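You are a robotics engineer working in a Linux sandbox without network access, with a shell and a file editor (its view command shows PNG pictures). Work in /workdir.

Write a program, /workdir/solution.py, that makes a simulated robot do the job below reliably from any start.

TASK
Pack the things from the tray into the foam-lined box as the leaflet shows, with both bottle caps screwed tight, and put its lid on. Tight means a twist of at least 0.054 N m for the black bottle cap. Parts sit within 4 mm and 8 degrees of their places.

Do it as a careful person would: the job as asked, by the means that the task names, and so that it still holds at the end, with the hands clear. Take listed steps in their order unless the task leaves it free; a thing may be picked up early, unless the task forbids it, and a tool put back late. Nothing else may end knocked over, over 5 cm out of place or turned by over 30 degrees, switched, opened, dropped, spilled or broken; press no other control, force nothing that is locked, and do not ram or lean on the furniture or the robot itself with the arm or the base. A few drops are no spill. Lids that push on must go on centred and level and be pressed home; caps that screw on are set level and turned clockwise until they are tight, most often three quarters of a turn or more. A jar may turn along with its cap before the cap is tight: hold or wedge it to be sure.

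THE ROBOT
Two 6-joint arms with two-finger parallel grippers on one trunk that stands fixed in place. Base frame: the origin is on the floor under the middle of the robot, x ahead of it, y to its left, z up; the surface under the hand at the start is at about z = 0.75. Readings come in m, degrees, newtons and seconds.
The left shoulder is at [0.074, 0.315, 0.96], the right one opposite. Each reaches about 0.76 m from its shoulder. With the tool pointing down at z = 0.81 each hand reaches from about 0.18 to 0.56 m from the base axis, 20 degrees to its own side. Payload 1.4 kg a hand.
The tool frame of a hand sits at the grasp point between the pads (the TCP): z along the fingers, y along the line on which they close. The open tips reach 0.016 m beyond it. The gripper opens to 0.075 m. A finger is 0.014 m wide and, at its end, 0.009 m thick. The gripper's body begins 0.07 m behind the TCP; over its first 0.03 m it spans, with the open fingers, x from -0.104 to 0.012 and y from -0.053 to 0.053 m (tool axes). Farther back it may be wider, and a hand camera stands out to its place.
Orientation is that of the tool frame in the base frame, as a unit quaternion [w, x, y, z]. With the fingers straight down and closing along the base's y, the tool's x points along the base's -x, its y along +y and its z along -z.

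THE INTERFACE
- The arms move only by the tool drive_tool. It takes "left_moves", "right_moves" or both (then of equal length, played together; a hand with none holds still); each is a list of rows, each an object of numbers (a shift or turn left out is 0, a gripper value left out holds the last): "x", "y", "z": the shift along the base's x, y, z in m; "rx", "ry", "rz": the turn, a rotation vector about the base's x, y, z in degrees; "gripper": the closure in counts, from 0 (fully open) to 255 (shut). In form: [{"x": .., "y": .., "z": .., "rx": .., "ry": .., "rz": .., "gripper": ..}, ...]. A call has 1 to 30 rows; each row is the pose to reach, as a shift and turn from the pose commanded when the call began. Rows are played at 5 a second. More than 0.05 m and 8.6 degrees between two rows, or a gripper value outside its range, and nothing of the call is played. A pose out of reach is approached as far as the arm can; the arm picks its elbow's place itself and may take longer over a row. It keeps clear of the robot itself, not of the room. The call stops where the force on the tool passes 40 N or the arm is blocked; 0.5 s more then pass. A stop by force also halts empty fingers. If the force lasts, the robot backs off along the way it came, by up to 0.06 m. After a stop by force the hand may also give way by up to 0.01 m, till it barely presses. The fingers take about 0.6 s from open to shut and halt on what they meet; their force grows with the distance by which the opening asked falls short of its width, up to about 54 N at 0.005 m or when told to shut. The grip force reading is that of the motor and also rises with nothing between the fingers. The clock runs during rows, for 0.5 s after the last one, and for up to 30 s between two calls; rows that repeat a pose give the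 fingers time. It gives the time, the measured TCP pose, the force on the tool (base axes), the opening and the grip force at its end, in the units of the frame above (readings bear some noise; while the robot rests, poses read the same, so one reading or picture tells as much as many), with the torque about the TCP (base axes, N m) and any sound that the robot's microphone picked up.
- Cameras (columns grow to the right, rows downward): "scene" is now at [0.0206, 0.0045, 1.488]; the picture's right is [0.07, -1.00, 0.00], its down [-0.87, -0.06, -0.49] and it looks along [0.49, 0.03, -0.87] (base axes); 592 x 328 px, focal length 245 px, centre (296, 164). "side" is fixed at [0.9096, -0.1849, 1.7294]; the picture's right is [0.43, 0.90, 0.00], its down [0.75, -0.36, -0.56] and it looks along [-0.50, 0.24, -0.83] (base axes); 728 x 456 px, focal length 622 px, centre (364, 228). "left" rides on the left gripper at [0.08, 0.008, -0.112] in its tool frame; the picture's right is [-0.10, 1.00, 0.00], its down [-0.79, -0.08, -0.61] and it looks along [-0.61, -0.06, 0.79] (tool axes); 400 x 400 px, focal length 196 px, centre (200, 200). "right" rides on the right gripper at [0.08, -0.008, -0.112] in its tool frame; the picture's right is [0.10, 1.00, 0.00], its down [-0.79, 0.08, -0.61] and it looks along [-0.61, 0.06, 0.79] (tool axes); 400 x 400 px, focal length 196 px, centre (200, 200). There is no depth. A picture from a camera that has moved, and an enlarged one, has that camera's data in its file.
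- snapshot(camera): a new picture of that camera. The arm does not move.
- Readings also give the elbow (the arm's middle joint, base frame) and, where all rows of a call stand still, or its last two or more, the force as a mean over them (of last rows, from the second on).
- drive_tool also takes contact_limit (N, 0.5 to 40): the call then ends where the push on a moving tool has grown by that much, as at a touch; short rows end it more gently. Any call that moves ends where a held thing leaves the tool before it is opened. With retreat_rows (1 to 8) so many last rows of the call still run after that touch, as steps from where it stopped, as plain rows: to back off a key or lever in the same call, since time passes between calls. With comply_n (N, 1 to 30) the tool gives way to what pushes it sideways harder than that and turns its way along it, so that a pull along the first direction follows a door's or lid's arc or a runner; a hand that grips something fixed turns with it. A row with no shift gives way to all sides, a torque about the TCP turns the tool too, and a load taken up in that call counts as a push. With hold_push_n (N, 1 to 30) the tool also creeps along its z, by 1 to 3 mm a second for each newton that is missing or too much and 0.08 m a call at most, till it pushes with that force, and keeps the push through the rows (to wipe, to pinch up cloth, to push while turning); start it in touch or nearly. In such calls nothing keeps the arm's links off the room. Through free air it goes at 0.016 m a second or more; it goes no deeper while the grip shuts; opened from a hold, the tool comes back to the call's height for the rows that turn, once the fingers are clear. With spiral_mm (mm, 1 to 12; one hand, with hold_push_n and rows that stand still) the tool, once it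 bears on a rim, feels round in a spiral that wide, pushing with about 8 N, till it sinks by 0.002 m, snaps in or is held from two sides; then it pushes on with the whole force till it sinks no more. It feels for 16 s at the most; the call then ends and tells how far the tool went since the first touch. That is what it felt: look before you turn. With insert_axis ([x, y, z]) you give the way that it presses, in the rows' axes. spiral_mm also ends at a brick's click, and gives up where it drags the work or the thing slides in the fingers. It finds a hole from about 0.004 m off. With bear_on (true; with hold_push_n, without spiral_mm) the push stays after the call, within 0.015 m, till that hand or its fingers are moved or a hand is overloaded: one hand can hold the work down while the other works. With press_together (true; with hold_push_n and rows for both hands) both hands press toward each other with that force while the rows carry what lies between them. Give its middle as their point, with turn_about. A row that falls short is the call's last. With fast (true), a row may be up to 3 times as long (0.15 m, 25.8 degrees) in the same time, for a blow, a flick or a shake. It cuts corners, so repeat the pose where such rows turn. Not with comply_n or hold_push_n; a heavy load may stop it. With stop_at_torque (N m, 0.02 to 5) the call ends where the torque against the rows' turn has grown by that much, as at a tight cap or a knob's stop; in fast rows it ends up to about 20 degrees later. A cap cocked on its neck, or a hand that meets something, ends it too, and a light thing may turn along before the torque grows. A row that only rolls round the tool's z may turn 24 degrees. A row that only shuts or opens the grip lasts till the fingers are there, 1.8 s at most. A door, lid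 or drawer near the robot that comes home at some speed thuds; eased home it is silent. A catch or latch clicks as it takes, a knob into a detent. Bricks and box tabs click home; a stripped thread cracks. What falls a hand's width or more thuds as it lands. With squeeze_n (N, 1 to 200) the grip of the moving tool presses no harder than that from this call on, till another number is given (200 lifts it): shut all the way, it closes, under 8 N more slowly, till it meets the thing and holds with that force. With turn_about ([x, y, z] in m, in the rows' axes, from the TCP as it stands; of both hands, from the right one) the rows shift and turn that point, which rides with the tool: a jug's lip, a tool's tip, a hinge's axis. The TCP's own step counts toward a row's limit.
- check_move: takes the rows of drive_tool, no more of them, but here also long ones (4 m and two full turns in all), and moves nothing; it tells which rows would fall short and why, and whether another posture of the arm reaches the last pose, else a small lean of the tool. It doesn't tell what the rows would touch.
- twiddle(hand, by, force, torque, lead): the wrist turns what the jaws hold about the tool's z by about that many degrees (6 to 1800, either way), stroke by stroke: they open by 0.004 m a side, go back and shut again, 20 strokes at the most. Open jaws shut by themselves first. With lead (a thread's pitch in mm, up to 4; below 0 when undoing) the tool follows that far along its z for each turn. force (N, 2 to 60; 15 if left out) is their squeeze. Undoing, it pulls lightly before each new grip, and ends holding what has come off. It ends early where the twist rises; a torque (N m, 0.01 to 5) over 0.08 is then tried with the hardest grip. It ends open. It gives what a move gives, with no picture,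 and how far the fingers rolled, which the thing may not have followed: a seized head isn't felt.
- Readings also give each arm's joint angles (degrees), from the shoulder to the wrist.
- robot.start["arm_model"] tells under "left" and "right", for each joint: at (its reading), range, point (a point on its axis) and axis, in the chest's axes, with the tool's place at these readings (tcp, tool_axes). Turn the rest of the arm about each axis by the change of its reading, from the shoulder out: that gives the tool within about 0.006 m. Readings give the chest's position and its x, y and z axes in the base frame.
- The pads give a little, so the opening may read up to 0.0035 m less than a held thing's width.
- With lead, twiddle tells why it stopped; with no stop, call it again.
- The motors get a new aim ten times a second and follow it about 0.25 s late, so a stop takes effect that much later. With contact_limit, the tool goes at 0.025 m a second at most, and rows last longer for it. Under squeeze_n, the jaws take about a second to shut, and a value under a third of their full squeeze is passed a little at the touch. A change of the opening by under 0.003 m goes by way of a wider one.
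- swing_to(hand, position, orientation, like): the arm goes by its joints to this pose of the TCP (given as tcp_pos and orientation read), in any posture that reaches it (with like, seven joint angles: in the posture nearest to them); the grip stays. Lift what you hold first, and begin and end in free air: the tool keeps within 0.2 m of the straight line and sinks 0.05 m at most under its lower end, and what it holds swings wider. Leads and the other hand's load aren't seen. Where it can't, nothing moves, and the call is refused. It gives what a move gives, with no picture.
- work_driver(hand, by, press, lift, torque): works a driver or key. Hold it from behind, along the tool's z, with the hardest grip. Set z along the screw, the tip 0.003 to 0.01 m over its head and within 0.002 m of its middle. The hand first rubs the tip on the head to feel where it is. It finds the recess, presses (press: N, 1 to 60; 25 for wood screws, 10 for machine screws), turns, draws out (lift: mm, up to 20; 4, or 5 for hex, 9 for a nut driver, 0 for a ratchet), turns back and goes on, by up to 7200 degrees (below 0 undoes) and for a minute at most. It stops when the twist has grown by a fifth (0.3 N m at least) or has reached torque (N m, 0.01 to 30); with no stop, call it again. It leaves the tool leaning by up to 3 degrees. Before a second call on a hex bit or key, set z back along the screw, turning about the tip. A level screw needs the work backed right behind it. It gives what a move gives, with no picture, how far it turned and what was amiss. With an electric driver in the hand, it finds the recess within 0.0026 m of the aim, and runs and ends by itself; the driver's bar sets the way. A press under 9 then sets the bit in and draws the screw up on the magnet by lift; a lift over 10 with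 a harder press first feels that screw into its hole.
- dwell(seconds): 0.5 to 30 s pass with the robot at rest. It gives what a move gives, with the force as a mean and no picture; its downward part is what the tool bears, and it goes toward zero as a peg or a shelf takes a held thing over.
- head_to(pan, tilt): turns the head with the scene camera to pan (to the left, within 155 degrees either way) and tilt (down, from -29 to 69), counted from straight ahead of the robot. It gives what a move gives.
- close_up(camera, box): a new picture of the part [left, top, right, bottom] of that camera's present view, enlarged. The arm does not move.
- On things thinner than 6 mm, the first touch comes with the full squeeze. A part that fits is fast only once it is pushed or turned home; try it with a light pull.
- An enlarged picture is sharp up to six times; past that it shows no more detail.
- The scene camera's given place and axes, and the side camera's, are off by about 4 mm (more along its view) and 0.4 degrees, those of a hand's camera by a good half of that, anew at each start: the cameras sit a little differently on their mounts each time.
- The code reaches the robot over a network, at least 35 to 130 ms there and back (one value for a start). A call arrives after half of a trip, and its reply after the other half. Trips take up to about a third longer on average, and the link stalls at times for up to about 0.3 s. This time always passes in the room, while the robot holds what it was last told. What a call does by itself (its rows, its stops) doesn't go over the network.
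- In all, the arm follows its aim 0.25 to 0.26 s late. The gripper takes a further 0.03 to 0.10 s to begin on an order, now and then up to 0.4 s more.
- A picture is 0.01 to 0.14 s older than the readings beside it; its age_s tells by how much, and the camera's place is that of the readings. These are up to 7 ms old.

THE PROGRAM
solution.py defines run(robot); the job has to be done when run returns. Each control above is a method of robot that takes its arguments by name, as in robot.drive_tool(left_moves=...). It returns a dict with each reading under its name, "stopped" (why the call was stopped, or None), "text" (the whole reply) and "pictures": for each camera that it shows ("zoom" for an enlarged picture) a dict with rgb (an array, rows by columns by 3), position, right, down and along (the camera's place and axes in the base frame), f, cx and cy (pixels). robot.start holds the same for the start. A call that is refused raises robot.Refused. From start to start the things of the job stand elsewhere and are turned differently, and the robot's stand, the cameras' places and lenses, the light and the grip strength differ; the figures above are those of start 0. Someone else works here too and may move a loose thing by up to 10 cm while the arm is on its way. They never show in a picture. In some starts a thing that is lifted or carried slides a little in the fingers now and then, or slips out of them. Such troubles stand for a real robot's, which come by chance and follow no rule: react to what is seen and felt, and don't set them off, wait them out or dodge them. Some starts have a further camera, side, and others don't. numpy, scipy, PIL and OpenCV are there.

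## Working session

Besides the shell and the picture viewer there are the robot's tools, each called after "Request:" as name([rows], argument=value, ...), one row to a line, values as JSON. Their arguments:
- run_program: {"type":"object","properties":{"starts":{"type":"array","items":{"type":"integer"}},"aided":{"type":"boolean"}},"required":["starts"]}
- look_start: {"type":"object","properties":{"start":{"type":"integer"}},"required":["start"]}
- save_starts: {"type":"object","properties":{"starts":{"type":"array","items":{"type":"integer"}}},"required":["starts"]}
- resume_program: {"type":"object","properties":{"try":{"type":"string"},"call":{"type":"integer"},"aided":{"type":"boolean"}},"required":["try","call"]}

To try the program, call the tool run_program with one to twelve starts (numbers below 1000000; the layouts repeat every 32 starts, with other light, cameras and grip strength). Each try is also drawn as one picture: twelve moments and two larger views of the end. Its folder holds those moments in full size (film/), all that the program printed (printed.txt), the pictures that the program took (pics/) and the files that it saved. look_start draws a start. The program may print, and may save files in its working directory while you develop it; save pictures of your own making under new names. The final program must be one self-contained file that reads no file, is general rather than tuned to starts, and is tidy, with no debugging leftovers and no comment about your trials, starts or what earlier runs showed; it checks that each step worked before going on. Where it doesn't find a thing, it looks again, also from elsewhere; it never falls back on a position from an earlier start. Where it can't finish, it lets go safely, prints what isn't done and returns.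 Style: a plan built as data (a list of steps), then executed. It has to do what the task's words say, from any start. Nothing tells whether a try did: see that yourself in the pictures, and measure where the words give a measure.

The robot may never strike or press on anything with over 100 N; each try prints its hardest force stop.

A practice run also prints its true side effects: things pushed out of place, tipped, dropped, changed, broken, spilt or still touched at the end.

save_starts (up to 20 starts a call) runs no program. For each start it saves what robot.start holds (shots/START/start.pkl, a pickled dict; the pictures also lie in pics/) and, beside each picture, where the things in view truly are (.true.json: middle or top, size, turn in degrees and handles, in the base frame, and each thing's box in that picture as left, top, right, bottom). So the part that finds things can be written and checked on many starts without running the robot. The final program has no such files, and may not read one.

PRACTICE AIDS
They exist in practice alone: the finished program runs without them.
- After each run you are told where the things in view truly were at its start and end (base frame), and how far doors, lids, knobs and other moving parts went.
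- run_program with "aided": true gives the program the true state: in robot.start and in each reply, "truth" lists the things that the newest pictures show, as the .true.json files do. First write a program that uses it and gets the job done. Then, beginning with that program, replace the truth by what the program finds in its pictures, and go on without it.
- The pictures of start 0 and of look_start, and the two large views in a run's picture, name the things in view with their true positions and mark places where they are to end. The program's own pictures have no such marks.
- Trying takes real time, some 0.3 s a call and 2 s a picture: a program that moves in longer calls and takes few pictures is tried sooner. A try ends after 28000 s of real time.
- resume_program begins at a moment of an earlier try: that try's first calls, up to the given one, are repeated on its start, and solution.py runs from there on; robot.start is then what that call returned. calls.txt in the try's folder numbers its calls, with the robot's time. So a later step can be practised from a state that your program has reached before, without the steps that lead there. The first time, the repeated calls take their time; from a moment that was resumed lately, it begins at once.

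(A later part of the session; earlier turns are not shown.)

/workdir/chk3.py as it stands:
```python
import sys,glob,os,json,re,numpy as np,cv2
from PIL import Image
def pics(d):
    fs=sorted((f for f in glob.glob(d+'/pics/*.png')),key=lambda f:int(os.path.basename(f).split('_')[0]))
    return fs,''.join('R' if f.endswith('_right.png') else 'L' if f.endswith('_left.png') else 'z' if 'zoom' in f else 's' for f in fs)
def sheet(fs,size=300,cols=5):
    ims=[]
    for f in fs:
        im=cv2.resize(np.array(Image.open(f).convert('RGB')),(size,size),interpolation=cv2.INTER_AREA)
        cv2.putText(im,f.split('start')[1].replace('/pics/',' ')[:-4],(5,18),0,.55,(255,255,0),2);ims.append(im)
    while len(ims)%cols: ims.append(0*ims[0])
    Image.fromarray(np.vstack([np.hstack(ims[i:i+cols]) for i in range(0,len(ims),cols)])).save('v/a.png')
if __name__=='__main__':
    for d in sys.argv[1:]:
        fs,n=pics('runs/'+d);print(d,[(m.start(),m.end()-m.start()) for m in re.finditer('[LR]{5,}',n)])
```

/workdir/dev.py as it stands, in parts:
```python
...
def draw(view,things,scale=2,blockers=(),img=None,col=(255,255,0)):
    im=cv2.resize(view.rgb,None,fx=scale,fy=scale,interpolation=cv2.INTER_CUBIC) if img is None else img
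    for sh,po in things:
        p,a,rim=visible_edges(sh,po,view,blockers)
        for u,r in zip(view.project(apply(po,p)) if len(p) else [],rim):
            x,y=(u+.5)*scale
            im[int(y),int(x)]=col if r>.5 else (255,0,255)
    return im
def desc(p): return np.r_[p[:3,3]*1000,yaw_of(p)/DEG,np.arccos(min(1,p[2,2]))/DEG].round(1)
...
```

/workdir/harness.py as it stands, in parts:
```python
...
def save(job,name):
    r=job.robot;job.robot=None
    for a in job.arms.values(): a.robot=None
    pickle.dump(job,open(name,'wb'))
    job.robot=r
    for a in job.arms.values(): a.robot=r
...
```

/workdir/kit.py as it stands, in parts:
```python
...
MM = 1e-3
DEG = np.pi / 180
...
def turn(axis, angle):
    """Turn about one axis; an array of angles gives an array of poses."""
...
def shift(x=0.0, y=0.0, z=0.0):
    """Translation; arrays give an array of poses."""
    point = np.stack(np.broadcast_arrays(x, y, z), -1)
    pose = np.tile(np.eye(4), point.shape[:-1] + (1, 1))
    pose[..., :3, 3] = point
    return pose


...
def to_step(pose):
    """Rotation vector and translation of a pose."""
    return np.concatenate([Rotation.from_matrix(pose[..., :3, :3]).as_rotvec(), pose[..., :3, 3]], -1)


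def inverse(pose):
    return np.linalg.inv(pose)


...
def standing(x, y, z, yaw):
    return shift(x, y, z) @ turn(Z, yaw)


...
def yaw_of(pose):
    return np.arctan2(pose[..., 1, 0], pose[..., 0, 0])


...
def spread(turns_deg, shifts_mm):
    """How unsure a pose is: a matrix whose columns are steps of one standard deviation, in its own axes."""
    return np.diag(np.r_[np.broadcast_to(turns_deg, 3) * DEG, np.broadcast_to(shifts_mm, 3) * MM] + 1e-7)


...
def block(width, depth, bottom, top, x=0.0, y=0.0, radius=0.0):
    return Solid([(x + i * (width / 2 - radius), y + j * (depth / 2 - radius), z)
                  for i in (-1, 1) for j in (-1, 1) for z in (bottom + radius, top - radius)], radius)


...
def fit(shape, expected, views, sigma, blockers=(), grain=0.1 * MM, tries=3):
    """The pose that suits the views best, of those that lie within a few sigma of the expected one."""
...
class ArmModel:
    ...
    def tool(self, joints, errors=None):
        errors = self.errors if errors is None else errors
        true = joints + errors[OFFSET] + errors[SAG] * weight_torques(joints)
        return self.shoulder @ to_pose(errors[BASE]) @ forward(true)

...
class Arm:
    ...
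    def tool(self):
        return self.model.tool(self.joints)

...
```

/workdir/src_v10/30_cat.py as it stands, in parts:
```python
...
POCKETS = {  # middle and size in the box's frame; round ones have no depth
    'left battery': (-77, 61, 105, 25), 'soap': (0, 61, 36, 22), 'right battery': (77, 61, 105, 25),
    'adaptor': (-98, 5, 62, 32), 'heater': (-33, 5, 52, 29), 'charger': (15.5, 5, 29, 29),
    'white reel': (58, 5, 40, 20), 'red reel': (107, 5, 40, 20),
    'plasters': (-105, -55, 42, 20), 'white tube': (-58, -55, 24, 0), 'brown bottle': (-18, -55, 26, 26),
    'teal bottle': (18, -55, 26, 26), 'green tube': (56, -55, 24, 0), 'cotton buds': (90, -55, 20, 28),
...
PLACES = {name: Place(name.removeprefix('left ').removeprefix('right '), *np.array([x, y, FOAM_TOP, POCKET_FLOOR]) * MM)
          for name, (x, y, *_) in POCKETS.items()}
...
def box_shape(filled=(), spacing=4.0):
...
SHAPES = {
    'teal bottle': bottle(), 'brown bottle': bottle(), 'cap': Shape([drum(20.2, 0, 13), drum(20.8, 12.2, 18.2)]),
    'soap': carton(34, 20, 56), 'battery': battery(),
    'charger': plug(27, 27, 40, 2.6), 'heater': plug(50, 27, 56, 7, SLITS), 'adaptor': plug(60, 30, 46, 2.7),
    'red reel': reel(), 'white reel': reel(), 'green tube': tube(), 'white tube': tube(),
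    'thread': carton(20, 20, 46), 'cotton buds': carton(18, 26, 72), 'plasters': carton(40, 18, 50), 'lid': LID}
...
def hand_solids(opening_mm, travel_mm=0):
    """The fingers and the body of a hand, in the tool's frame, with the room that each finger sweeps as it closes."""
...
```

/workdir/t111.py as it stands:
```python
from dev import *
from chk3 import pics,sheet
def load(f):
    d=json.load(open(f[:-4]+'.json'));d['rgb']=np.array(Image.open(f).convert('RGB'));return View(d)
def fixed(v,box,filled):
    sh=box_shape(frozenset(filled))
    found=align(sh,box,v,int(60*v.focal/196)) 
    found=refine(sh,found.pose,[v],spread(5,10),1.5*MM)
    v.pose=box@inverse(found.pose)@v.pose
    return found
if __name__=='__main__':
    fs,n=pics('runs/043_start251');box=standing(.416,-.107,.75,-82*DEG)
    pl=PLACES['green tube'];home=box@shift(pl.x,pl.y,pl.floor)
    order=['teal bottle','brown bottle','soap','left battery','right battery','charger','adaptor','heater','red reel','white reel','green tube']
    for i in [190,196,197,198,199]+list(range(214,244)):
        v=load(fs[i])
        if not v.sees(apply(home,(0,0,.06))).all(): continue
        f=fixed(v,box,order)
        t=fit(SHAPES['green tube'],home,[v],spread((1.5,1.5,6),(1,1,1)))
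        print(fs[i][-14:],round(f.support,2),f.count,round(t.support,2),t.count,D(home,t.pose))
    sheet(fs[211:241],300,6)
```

View /workdir/v/a.png

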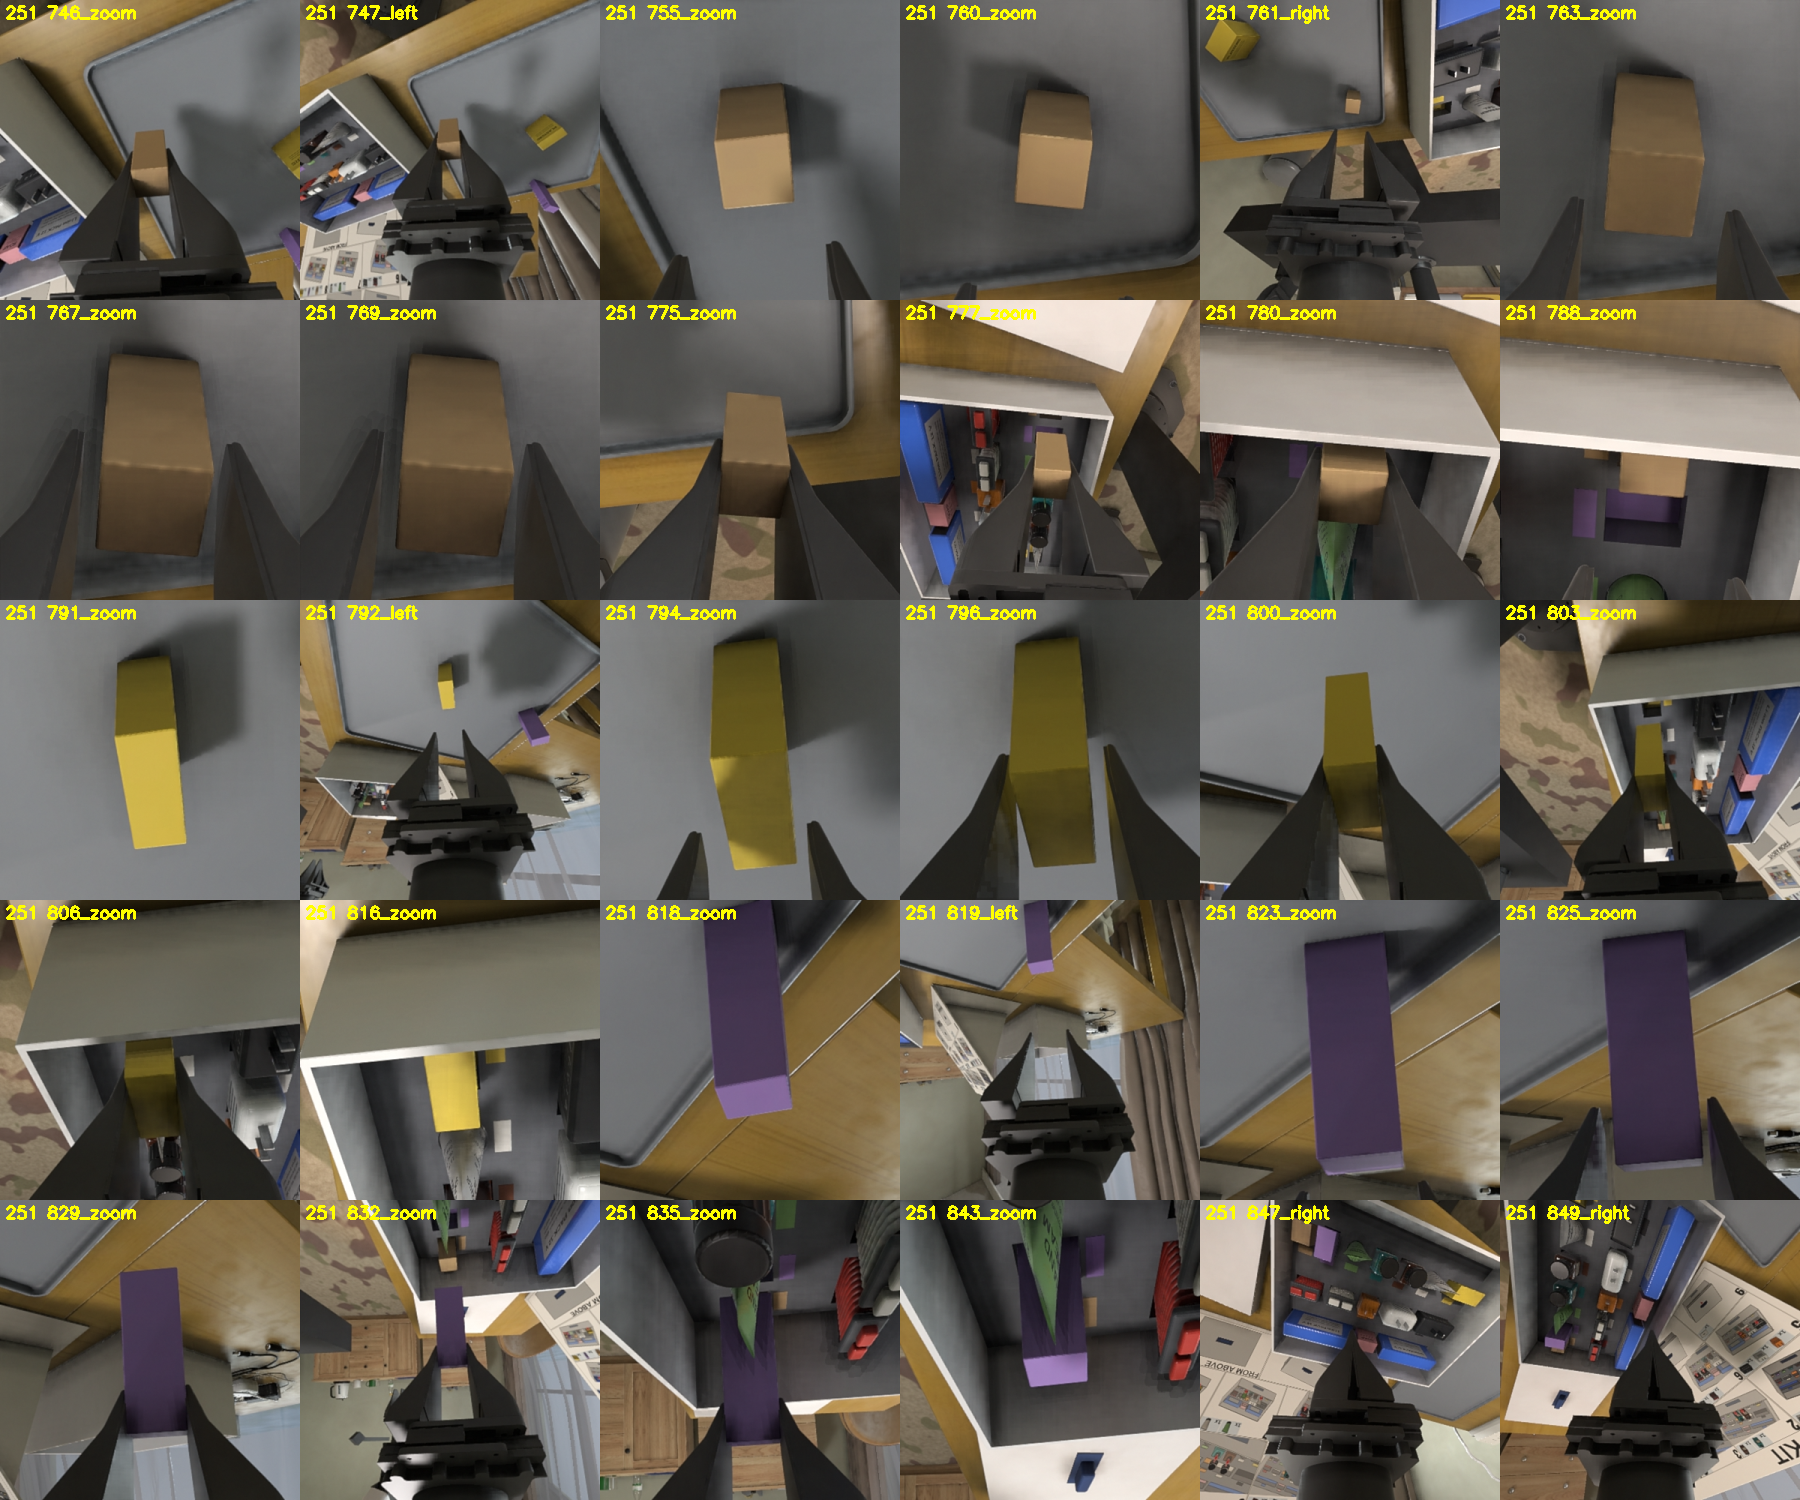

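```bash
cd /workdir; sed -n 1,113p src/30_cat.py; cat > t112.py <<'E'
from t111 import *
import re
TR={232:(.384,.053,-88,1,0),234:(.373,-.149,-89,-1,0),235:(.439,-.205,93,0,-1),236:(.318,-.098,-92,-3,2),237:(.389,-.054,-95,1,2),238:(.314,-.059,-93,0,0),
241:(.351,-.06,-89,1,0),243:(.417,-.065,-81,1,1),244:(.46,-.008,-91,0,0),245:(.337,-.001,-91,1,0),246:(.353,.008,-90,1,0),247:(.359,-.059,-83,1,1),248:(.406,.062,-89,0,-1),
249:(.38,-.067,-88,0,1),250:(.318,-.116,-93,-1,1),251:(.416,-.107,-82,0,7),253:(.441,-.084,95,-1,-1),254:(.458,-.048,-92,2,0),255:(.371,-.114,-89,0,2),
233:(.366,-.093,-89,0,9999),239:(.362,-.046,-94,9999,0),240:(.416,.057,-90,9999,9999),242:(.387,-.059,-94,9999,-1),252:(.414,.049,-88,9999,9999)}
import pickle
for s,(x,y,yaw,w,g) in TR.items():
    if s%2!=int(sys.argv[1]): continue
    fs,n=pics(glob.glob(f'runs/04[23]_start{s}')[0]);box=standing(x,y,.75,yaw*DEG)
    m=list(re.finditer('RRRRzR',n))[-1];V=[load(f) for f in fs[m.start():m.start()+4]]
    sup=[round(float(fixed(v,box,POCKETS).support),2) for v in V]
    V=[v for v,q in zip(V,sup) if q>.5]
    homes={k:box@shift(PLACES[k].x,PLACES[k].y,PLACES[k].floor) for k in POCKETS}
    for v in V: v.blockers=[(v.pose@inverse(shift(.08,-.008,-.112)@np.block([[np.array([[.1,1,0],[-.79,.08,-.61],[-.61,.06,.79]]).T,np.zeros((3,1))],[np.array([[0,0,0,1]])]])),hand_solids(0)[:10])]
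    out=[];allp={}
    for k in POCKETS:
        bl=[(box,box_shape().solids)]+[(h,SHAPES[PLACES[j].kind].solids) for j,h in homes.items() if j!=k]
        t=fit(SHAPES[PLACES[k].kind],homes[k],V,spread((1.5,1.5,5),(1.5,1.5,1.5)),bl)
        allp[k]=to_step(inverse(homes[k])@t.pose)
        if 'tube' in k: out.append('%s %.2f %d yaw %.1f'%(k,t.support,t.count,allp[k][2]/DEG))
    a=np.array(list(allp.values()))
    print(s,sup,out,'true',w,g,'| worst shift %.1f angle %.1f'%(np.linalg.norm(a[:,3:],axis=1).max()/MM,np.linalg.norm(a[:,:3],axis=1).max()/DEG),flush=True)
E
(python t112.py 0 > o1.txt &  python t112.py 1 > o2.txt; wait); cat o1.txt o2.txt | sort
```

```text
# ---------------------------------------------------------------- the kit

FOAM_TOP, POCKET_FLOOR, BOX_TOP, TRAY_FLOOR, LID_TOP = 30, 10, 90, 4, 28
POCKETS = {  # middle and size in the box's frame; round ones have no depth
    'left battery': (-77, 61, 105, 25), 'soap': (0, 61, 36, 22), 'right battery': (77, 61, 105, 25),
    'adaptor': (-98, 5, 62, 32), 'heater': (-33, 5, 52, 29), 'charger': (15.5, 5, 29, 29),
    'white reel': (58, 5, 40, 20), 'red reel': (107, 5, 40, 20),
    'plasters': (-105, -55, 42, 20), 'white tube': (-58, -55, 24, 0), 'brown bottle': (-18, -55, 26, 26),
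    'teal bottle': (18, -55, 26, 26), 'green tube': (56, -55, 24, 0), 'cotton buds': (90, -55, 20, 28),
    'thread': (119, -55, 22, 22)}


@dataclass(frozen=True)
class Place:
    """Where a part goes in the box's frame, with the heights of its foot as it enters and once it is in."""
    kind: str
    x: float
    y: float
    mouth: float
    floor: float


PLACES = {name: Place(name.removeprefix('left ').removeprefix('right '), *np.array([x, y, FOAM_TOP, POCKET_FLOOR]) * MM)
          for name, (x, y, *_) in POCKETS.items()}
PLACES |= {f'{colour} cap': Place('cap', *np.array([*POCKETS[f'{colour} bottle'][:2], 72, 66]) * MM)
           for colour in ('teal', 'brown')}
PLACES['lid'] = Place('lid', 0, 0, BOX_TOP * MM, 65 * MM)


@cache
def box_shape(filled=(), spacing=4.0):
    edges = outline(oblong(276, 196, BOX_TOP)) + outline(oblong(270, 190, BOX_TOP))
    for name, (x, y, width, depth) in POCKETS.items():
        edges += outline(oblong(18, 8, FOAM_TOP + 0.3, x, y + (depth or width) / 2 + 7))
        if name not in filled:
            edges += outline(oblong(width, depth, FOAM_TOP, x, y) if depth else ring(width, FOAM_TOP, x, y, 16))
    walls = [block(276, 3, 0, BOX_TOP, y=y) for y in (-96.5, 96.5)]
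    walls += [block(3, 196, 0, BOX_TOP, x=x) for x in (-136.5, 136.5)]
    return Shape(walls + [block(270, 190, 0, FOAM_TOP)], edges, spacing, bare=False)


def rounded(width, depth, z, radius):
    return [(x + radius * np.cos(a), y + radius * np.sin(a), z)
            for k, (x, y, _) in enumerate(oblong(width - 2 * radius, depth - 2 * radius, z))
            for a in np.linspace(k - 2, k - 1, 4) * np.pi / 2]


TRAY = Shape([Solid(rounded(337, 297, 0, 14) + rounded(340, 300, 10, 14))], spacing=6)
TRAY_SOLIDS = [block(340, 300, 0, TRAY_FLOOR), *(block(340, 4, 0, 11, y=y) for y in (-148, 148)),
               *(block(4, 300, 0, 11, x=x) for x in (-168, 168))]
LID = Shape([block(285, 205, 0, LID_TOP), block(44, 14, 24, 46, radius=3)], outline(oblong(72, 26, 29)), 4)
BOX = Shape([block(276, 196, 0, BOX_TOP)])


def bottle():
    return Shape([block(24, 24, 0, 52, radius=3.8), drum(12.9, 51, 63, 0.7)],
                 outline(ring(8.8, 63)) + labels(16.2, 25.3, 45.6, 24))


def plug(width, depth, height, radius, marks=()):
    prongs = [block(1.4, 6.3, height - 1, height + 16, x=x) for x in (-6.4, 6.4)]
    return Shape([block(width, depth, 0, height, radius=radius)] + prongs, marks)


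def reel():
    flanges = [block(38, 18, z, z + 5, radius=1.6) for z in (0, 49)]
    plugs = [block(13.6, 8, 52, 60, x=x, radius=1) for x in (-9, 9)]
    return Shape(flanges + [block(35, 15, 0, 54, radius=3)] + plugs)


def tube():
    shoulder, crimp = np.array(ring(21.7, 17)), np.array(ring(20, 76)) * [1.5, 0.065, 1]
    cap, levels = drum(21.7, 0, 17), [shoulder + share * (crimp - shoulder) for share in (0, 0.4, 0.7, 1)]
    return Shape([cap, *(Solid(np.vstack(pair)) for pair in zip(levels, levels[1:]))],
                 [*cap.edges(), *Solid(np.vstack([shoulder, crimp])).edges()], bare=False)


def battery():
    panels = labels(16.8, 2.6, 63, 104, np.pi / 2)
    return Shape([block(103, 23, 0, 66, radius=2.4)], labels(66.4, 24.5, 61.2, 23) + panels)


def carton(width, depth, height):
    return Shape([block(width, depth, 0, height)])


SLITS = [edge for k in range(4) for edge in labels(28.4, 22.1 + 6.3 * k, 24.2 + 6.3 * k, 27)]
SHAPES = {
    'teal bottle': bottle(), 'brown bottle': bottle(), 'cap': Shape([drum(20.2, 0, 13), drum(20.8, 12.2, 18.2)]),
    'soap': carton(34, 20, 56), 'battery': battery(),
    'charger': plug(27, 27, 40, 2.6), 'heater': plug(50, 27, 56, 7, SLITS), 'adaptor': plug(60, 30, 46, 2.7),
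    'red reel': reel(), 'white reel': reel(), 'green tube': tube(), 'white tube': tube(),
    'thread': carton(20, 20, 46), 'cotton buds': carton(18, 26, 72), 'plasters': carton(40, 18, 50), 'lid': LID}
CARTONS = ('soap', 'thread', 'cotton buds', 'plasters')
PRINTED = (*CARTONS, 'teal bottle', 'brown bottle')

WIDEST = 0.075
TIP = 0.016                     # how far the fingers reach beyond the tool's point
PADS = np.array([0, 0, 0.01])   # where the fingers bear on a part, in the tool's frame


@cache
def hand_solids(opening_mm, travel_mm=0):
    """The fingers and the body of a hand, in the tool's frame, with the room that each finger sweeps as it closes."""
    steps = [(16.3, 4.7, -7, 9), (4.7, -10.5, -31.5, 11), (-10.5, -33, -50, 18.5), (-33, -48, -79, 23)]
    fingers = [block(8 - back, thick + travel_mm, upper, lower,
                     x=(8 + back) / 2, y=side * (opening_mm + thick - travel_mm) / 2)
               for lower, upper, back, thick in steps for side in (-1, 1)]
    roots = block(116, opening_mm + 48, -70, -48, x=-46)
    return fingers + [roots, block(116, 108, -105, -68, x=-46), block(70, 70, -200, -105, x=-44),
                      block(100, 40, -138, -108, x=50)]


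232 [0.65, 0.69, 0.78, 0.66] ['white tube 0.78 336 yaw 0.4', 'green tube 0.73 270 yaw -1.2'] true 1 0 | worst shift 1.6 angle 2.5
233 [0.66, 0.63, 0.72, 0.59] ['white tube 0.65 322 yaw 0.9', 'green tube 0.63 404 yaw 4.2'] true 0 9999 | worst shift 3.4 angle 4.2
234 [0.71, 0.67, 0.79, 0.65] ['white tube 0.74 302 yaw -1.0', 'green tube 0.69 355 yaw 2.4'] true -1 0 | worst shift 2.4 angle 3.9
235 [0.91, 0.71, 0.78, 0.76] ['white tube 0.91 304 yaw -1.0', 'green tube 0.77 308 yaw -1.9'] true 0 -1 | worst shift 2.5 angle 2.6
236 [0.8, 0.79, 0.87, 0.71] ['white tube 0.84 335 yaw -2.1', 'green tube 0.84 302 yaw 1.4'] true -3 2 | worst shift 1.8 angle 2.2
237 [0.69, 0.79, 0.87, 0.72] ['white tube 0.79 349 yaw 2.4', 'green tube 0.70 409 yaw 1.3'] true 1 2 | worst shift 2.5 angle 4.2
238 [0.75, 0.73, 0.89, 0.76] ['white tube 0.87 315 yaw -0.2', 'green tube 0.86 339 yaw -0.4'] true 0 0 | worst shift 1.9 angle 1.1
239 [0.65, 0.62, 0.84, 0.71] ['white tube 0.76 333 yaw -1.5', 'green tube 0.68 348 yaw -1.0'] true 9999 0 | worst shift 3.7 angle 2.2
240 [0.5, 0.66, 0.85, 0.77] ['white tube 0.82 272 yaw -0.4', 'green tube 0.78 231 yaw -1.0'] true 9999 9999 | worst shift 2.3 angle 3.2
241 [0.75, 0.8, 0.82, 0.7] ['white tube 0.78 303 yaw 1.3', 'green tube 0.76 292 yaw -0.1'] true 1 0 | worst shift 1.9 angle 2.6
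242 [0.79, 0.79, 0.79, 0.73] ['white tube 0.76 100 yaw -1.5', 'green tube 0.84 300 yaw -2.1'] true 9999 -1 | worst shift 1.5 angle 3.8
243 [0.71, 0.73, 0.76, 0.67] ['white tube 0.70 310 yaw -1.0', 'green tube 0.72 365 yaw 1.2'] true 1 1 | worst shift 1.7 angle 1.4
244 [0.74, 0.84, 0.84, 0.69] ['white tube 0.79 311 yaw 1.1', 'green tube 0.77 416 yaw 0.8'] true 0 0 | worst shift 2.6 angle 2.5
245 [0.79, 0.76, 0.89, 0.78] ['white tube 0.88 330 yaw 1.7', 'green tube 0.84 338 yaw -0.5'] true 1 0 | worst shift 2.0 angle 3.3
246 [0.56, 0.62, 0.83, 0.69] ['white tube 0.65 303 yaw 1.8', 'green tube 0.61 333 yaw -7.2'] true 1 0 | worst shift 3.6 angle 7.3
247 [0.86, 0.87, 0.86, 0.75] ['white tube 0.82 303 yaw 0.9', 'green tube 0.79 289 yaw 0.5'] true 1 1 | worst shift 2.5 angle 2.5
248 [0.59, 0.69, 0.88, 0.75] ['white tube 0.80 228 yaw 0.6', 'green tube 0.76 267 yaw 1.0'] true 0 -1 | worst shift 1.7 angle 2.5
249 [0.75, 0.75, 0.87, 0.76] ['white tube 0.87 340 yaw 0.6', 'green tube 0.79 303 yaw 1.1'] true 0 1 | worst shift 2.5 angle 2.8
250 [0.75, 0.7, 0.75, 0.66] ['white tube 0.65 291 yaw 0.1', 'green tube 0.75 312 yaw 0.2'] true -1 1 | worst shift 4.0 angle 2.8
251 [0.69, 0.72, 0.89, 0.77] ['white tube 0.86 311 yaw -1.1', 'green tube 0.68 345 yaw 4.0'] true 0 7 | worst shift 1.5 angle 4.0
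252 [0.74, 0.66, 0.64, 0.7] ['white tube 0.72 224 yaw -1.6', 'green tube 0.72 226 yaw 1.2'] true 9999 9999 | worst shift 3.1 angle 2.8
253 [0.89, 0.73, 0.85, 0.93] ['white tube 0.91 232 yaw -1.4', 'green tube 0.84 309 yaw 0.3'] true -1 -1 | worst shift 1.6 angle 2.1
254 [0.75, 0.61, 0.79, 0.76] ['white tube 0.65 313 yaw 2.5', 'green tube 0.64 361 yaw 0.1'] true 2 0 | worst shift 3.0 angle 2.7
255 [0.63, 0.66, 0.71, 0.68] ['white tube 0.66 298 yaw -1.3', 'green tube 0.67 297 yaw 2.4'] true 0 2 | worst shift 1.9 angle 3.4
```

```bash
cd /workdir; cat > t113.py <<'E'
from t111 import *
fs,n=pics('runs/043_start251')
M=np.eye(4);M[:3,:3]=Rotation.from_matrix(np.array([[-.1,1,0],[-.79,-.08,-.61],[-.61,-.06,.79]]).T).as_matrix();M[:3,3]=(.08,.008,-.112)
sh=SHAPES['green tube'];ims=[]
v=load(fs[186]);tool=v.pose@inverse(M);print(tool)
best=None
for i in (183,185,186):
    v=load(fs[i]);t=v.pose@inverse(M)
    f=max((fit(sh,shift(*(tool@shift(z=.012))[:2,3],.754+dz)@turn(Z,yaw_of(tool)+a*DEG),[v],spread((3,3,6),(5,5,4))) for a in (-8,0,8) for dz in (-.008,0,.008)),key=lambda f:f.support)
    h=inverse(t)@f.pose
    print(fs[i][-12:],round(f.support,2),f.count,desc(f.pose),'in tool',h[:3,3]/MM,'x.y %.1f z.y %.1f'%(np.arcsin(h[1,0])/DEG,np.arcsin(h[1,2])/DEG))
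    ims.append(cv2.resize(draw(v,[(sh,f.pose)]),(600,600)))
for i in (187,188,189):
    v=load(fs[i]);t=v.pose@inverse(M);v.blockers=[(t,hand_solids(16)[:10])]
    f=max((fit(sh,t@h@turn(Z,a*DEG),[v],spread((2,2,5),(2,2,2))) for a in (-8,0,8)),key=lambda f:f.support)
    g=inverse(t)@f.pose
    print(fs[i][-12:],round(f.support,2),f.count,'in tool',g[:3,3]/MM,'x.y %.1f z.y %.1f'%(np.arcsin(g[1,0])/DEG,np.arcsin(g[1,2])/DEG))
    ims.append(cv2.resize(draw(v,[(sh,f.pose)]),(600,600)))
Image.fromarray(np.vstack([np.hstack(ims[:3]),np.hstack(ims[3:])])).save('v/a.png')
E
python t113.py
```

```text
[[-0.482  0.797  0.364  0.408]
 [ 0.717  0.598 -0.359  0.329]
 [-0.503  0.088 -0.86   0.8  ]
 [ 0.     0.     0.     1.   ]]
663_zoom.png 0.73 128 [419.8 332.1 756.3 128.7   5.3] in tool [ 63.918  -1.185 122.619] x.y -0.4 z.y 0.6
666_zoom.png 0.82 97 [414.2 329.8 757.7 127.3   5.2] in tool [32.359 -0.588 67.375] x.y -0.1 z.y 0.3
668_zoom.png 0.78 97 [411.7 327.4 758.  128.3   5. ] in tool [18.463 -1.17  38.426] x.y -1.6 z.y 0.2
672_zoom.png 0.89 66 in tool [17.399 -0.71  38.888] x.y 6.9 z.y 0.5
675_zoom.png 0.88 69 in tool [17.419 -0.338 38.935] x.y -7.0 z.y -1.4
678_zoom.png 0.78 76 in tool [18.066 -0.623 37.996] x.y 7.6 z.y 0.6
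```

View /workdir/v/a.png

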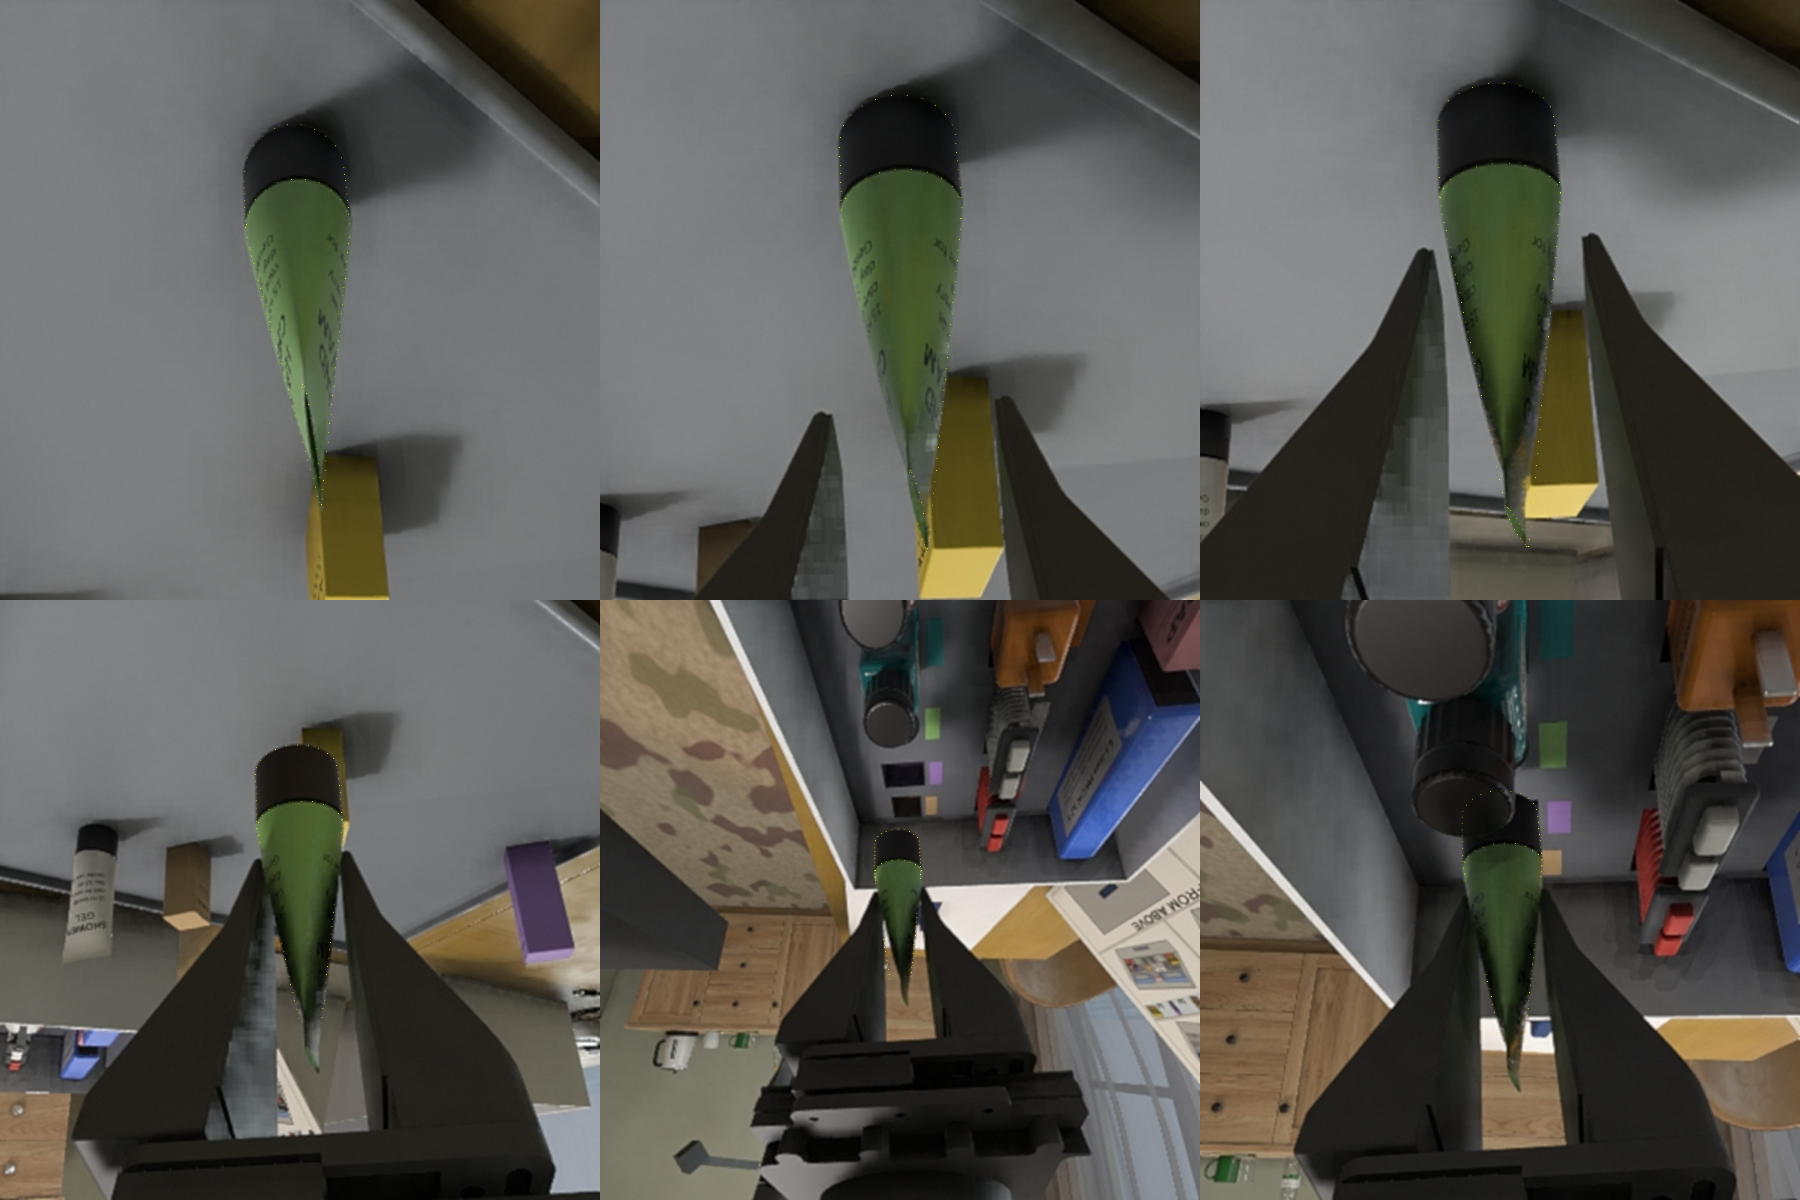

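```bash
cd /workdir; for r in runs/03[5-9]_* runs/040_*; do grep -H "seated .* tube" $r/log.txt 2>/dev/null | awk '{k=$5" "$6; c[k]++; l[k]=l[k]"\n"$0} END{for(k in c) if(c[k]>1) print l[k]}' | cut -c1-170; done | grep . | head -60; cat t104.py | head -30
```

```text
runs/035_start148/log.txt:[992 1594s 219c]  seated green tube 0.75 0.86 69 [-0.3 -0.4 -0.8 | -0.3 -0.6 -0.7] [-0.7 0.2 6.4 | -0.1 -7.6 0.4]
runs/035_start148/log.txt:[999 1608s 221c]  seated green tube 0.7 0.66 275 [-0.6 0.6 -0.1 | 0.3 -0.1 -0.9] [-0.9 0.5 0.9 | 0.4 0.2 -1.3]
runs/035_start156/log.txt:[786 1352s 158c]  seated white tube 0.73 0.84 72 [0.5 0.3 1.7 | 0.3 0.2 0.1] [-0.2 0.2 6.6 | -0.4 -5.0 1.0]
runs/035_start156/log.txt:[793 1369s 159c]  seated white tube 0.58 0.62 323 [0.7 0.1 -0.8 | 0.1 0.6 0.0] [0.7 -0.3 -1.4 | -0.4 0.5 1.7]
runs/035_start156/log.txt:[746 1292s 152c]  seated green tube 0.65 0.76 71 [-0.3 -0.0 -0.6 | -0.6 -0.9 0.8] [0.0 0.9 6.6 | -0.2 -5.3 1.4]
runs/035_start156/log.txt:[753 1308s 154c]  seated green tube 0.61 0.55 306 [-0.9 -0.5 -3.2 | -1.3 0.5 0.7] [0.9 0.8 -1.0 | -0.2 -1.2 -0.5]
runs/035_start156/log.txt:[933 1592s 181c]  seated green tube 0.72 0.73 370 [0.2 1.2 2.7 | -0.4 0.1 -0.9] [-0.1 1.4 3.3 | -0.2 0.4 -1.3]
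runs/035_start166/log.txt:[902 1587s 256c]  seated white tube 0.78 0.88 74 [-0.1 0.0 0.3 | -0.2 0.6 0.0] [0.8 -0.1 6.3 | -0.1 6.4 1.1]
runs/035_start166/log.txt:[909 1603s 257c]  seated white tube 0.59 0.56 372 [1.2 -0.5 -2.1 | -0.8 -0.7 0.2] [-0.6 1.0 -0.2 | 0.7 1.2 -0.4]
runs/036_start202/log.txt:[951 1669s 232c]  seated white tube 0.77 0.86 68 [-0.5 0.1 -1.0 | -0.7 -1.3 -0.2] [-0.2 0.7 6.0 | 0.1 -5.9 -1.7]
runs/036_start202/log.txt:[958 1686s 234c]  seated white tube 0.63 0.66 380 [-0.7 0.4 -0.4 | -0.5 -0.0 -1.1] [-0.2 0.6 0.5 | -0.2 -0.2 -0.8]
runs/036_start202/log.txt:[915 1613s 227c]  seated green tube 0.77 0.87 69 [-0.5 0.4 -1.0 | 0.4 -1.2 -1.0] [-0.5 -0.5 6.9 | -0.1 -5.8 -1.5]
runs/036_start202/log.txt:[922 1631s 228c]  seated green tube 0.57 0.52 356 [-0.1 -0.5 -2.8 | -0.5 -0.7 -1.3] [-0.3 -0.5 0.6 | -0.0 -0.2 -0.4]
runs/036_start206/log.txt:[1173 2122s 460c]  seated white tube 0.78 0.86 75 [0.5 -0.8 -0.9 | -0.9 1.1 -0.5] [0.9 0.2 8.0 | -0.3 5.6 -0.3]
runs/036_start206/log.txt:[1184 2139s 461c]  seated white tube 0.63 0.63 333 [0.2 0.5 -0.4 | 0.7 -0.5 1.3] [-0.0 0.0 0.3 | -0.1 -0.1 -0.8]
runs/036_start206/log.txt:[761 1441s 300c]  seated green tube 0.64 0.72 72 [-0.4 0.7 -0.7 | 0.6 -1.7 0.4] [-0.9 0.1 7.0 | -0.2 -5.3 -0.7]
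runs/036_start206/log.txt:[768 1456s 301c]  seated green tube 0.6 0.61 266 [-0.6 0.2 -0.4 | 0.2 0.2 -0.1] [-0.5 0.7 -0.3 | 0.5 0.2 -0.1]
runs/037_start208/log.txt:[589 984s 146c]  seated green tube 0.73 0.85 69 [-0.2 0.1 -0.7 | 0.5 -0.9 0.1] [-0.4 -0.3 5.8 | -0.2 -6.3 1.6]
runs/037_start208/log.txt:[596 1000s 148c]  seated green tube 0.66 0.66 326 [-0.4 -0.3 0.4 | 0.0 -0.2 0.7] [-0.3 -0.3 1.9 | 0.3 -0.5 -0.8]
runs/037_start215/log.txt:[755 1565s 417c]  seated white tube 0.78 0.85 71 [0.0 0.3 0.2 | 0.5 0.5 -0.2] [0.4 -0.4 5.7 | 0.1 8.2 0.2]
runs/037_start215/log.txt:[762 1581s 419c]  seated white tube 0.61 0.59 295 [0.7 0.3 -3.9 | 0.7 0.5 0.3] [0.4 -0.8 -1.9 | -0.1 0.6 -1.2]
runs/037_start217/log.txt:[689 1148s 182c]  seated white tube 0.8 0.88 65 [-0.2 -0.2 -0.8 | -0.8 -0.9 0.7] [-0.4 0.4 6.2 | 0.1 -6.4 -0.3]
runs/037_start217/log.txt:[696 1165s 184c]  seated white tube 0.63 0.56 354 [0.2 0.8 -3.9 | 0.5 -0.6 0.6] [-0.7 0.7 0.7 | 0.7 0.9 -2.2]
runs/037_start218/log.txt:[627 1067s 174c]  seated white tube 0.81 0.9 64 [-0.2 -0.6 -0.9 | -0.8 -0.9 0.2] [-0.3 0.1 6.5 | 0.1 -6.5 -0.7]
runs/037_start218/log.txt:[638 1085s 176c]  seated white tube 0.57 0.58 323 [-0.1 -0.1 -2.1 | -0.6 -0.3 0.1] [0.1 0.1 1.6 | -0.0 -0.1 0.7]
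runs/037_start218/log.txt:[588 1002s 166c]  seated green tube 0.67 0.78 68 [0.3 -0.6 -1.0 | -0.5 0.9 -0.1] [0.7 -0.1 6.3 | 0.1 6.8 1.2]
runs/037_start218/log.txt:[595 1018s 168c]  seated green tube 0.65 0.66 257 [0.1 0.7 -0.2 | 0.7 0.7 0.3] [-0.2 1.4 -0.1 | 1.2 0.9 0.2]
runs/040_start224/log.txt:[619 1087s 214c]  seated white tube 0.78 0.85 66 [-0.1 1.1 -0.4 | 0.3 -0.7 -0.6] [-0.3 0.7 6.9 | -0.3 -6.8 0.5]
runs/040_start224/log.txt:[626 1103s 216c]  seated white tube 0.69 0.64 259 [-0.1 1.1 -2.4 | -0.2 0.4 -0.6] [0.2 0.4 -0.1 | -0.4 -0.0 -0.8]
runs/040_start226/log.txt:[1230 2109s 460c]  seated white tube 0.79 0.86 74 [0.3 -0.3 0.9 | -0.2 -0.2 -0.3] [-0.4 -0.2 6.2 | -0.2 -5.6 0.7]
runs/040_start226/log.txt:[1237 2124s 461c]  seated white tube 0.63 0.65 229 [0.3 0.7 -0.3 | 0.4 0.2 0.7] [0.4 -0.2 0.1 | -0.1 -0.6 -0.2]
runs/040_start226/log.txt:[1195 2065s 456c]  seated green tube 0.58 0.62 68 [0.2 -0.4 1.3 | 1.5 0.3 -0.1] [-1.1 0.1 5.5 | 1.9 -4.2 -0.2]
runs/040_start226/log.txt:[1412 2401s 485c]  seated green tube 0.56 0.53 348 [-0.2 -0.8 -0.2 | 1.4 -0.3 -0.8] [2.0 -0.4 3.4 | -1.8 -3.3 0.3]
runs/040_start227/log.txt:[873 1379s 213c]  seated green tube 0.75 0.84 71 [-0.6 0.7 -0.7 | 0.5 -1.3 -0.8] [-0.8 -1.1 15.5 | -0.2 -11.9 1.3]
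runs/040_start227/log.txt:[880 1397s 214c]  seated green tube 0.6 0.57 370 [0.2 -0.1 -2.1 | -0.4 -0.8 -2.7] [0.0 -0.4 2.7 | -0.0 -0.5 -0.2]
from dev import *
import harness
job=harness.load('runs/040_start226/job10.pkl',None)
part=job.loose('thread')[0];print(desc(part.pose))
size=body_size('thread');ways=[np.eye(4),turn(Z,np.pi/2)];marks=np.zeros(2)
for view in views('040_start226',ns=set(range(1239,1265))):
    found=job.locate(part,[view],(0.3,0.3,3),(4,4,1))
    if found.support>0.45:
        part.pose=found.pose
        marks+=[sum(print_shown(size,found.pose@way@turn(Z,yaw),view,job.blockers(part)) for yaw in (0,np.pi)) for way in ways]
    print(view.n,round(found.support,2),desc(found.pose),marks)
```

```bash
cd /workdir && cmp solution.py sol_042.py && echo same && wc -l solution.py && ls -d */ | head -80 && grep -n "open(\|np.load\|imread\|pickle\|truth" solution.py | head
```

```text
same
2449 solution.py
__pycache__/
pics/
runs/
shots/
src/
src_v1/
src_v10/
src_v2/
src_v3/
src_v4/
src_v5/
src_v6/
src_v7/
src_v8/
src_v9/
start0/
v/
```

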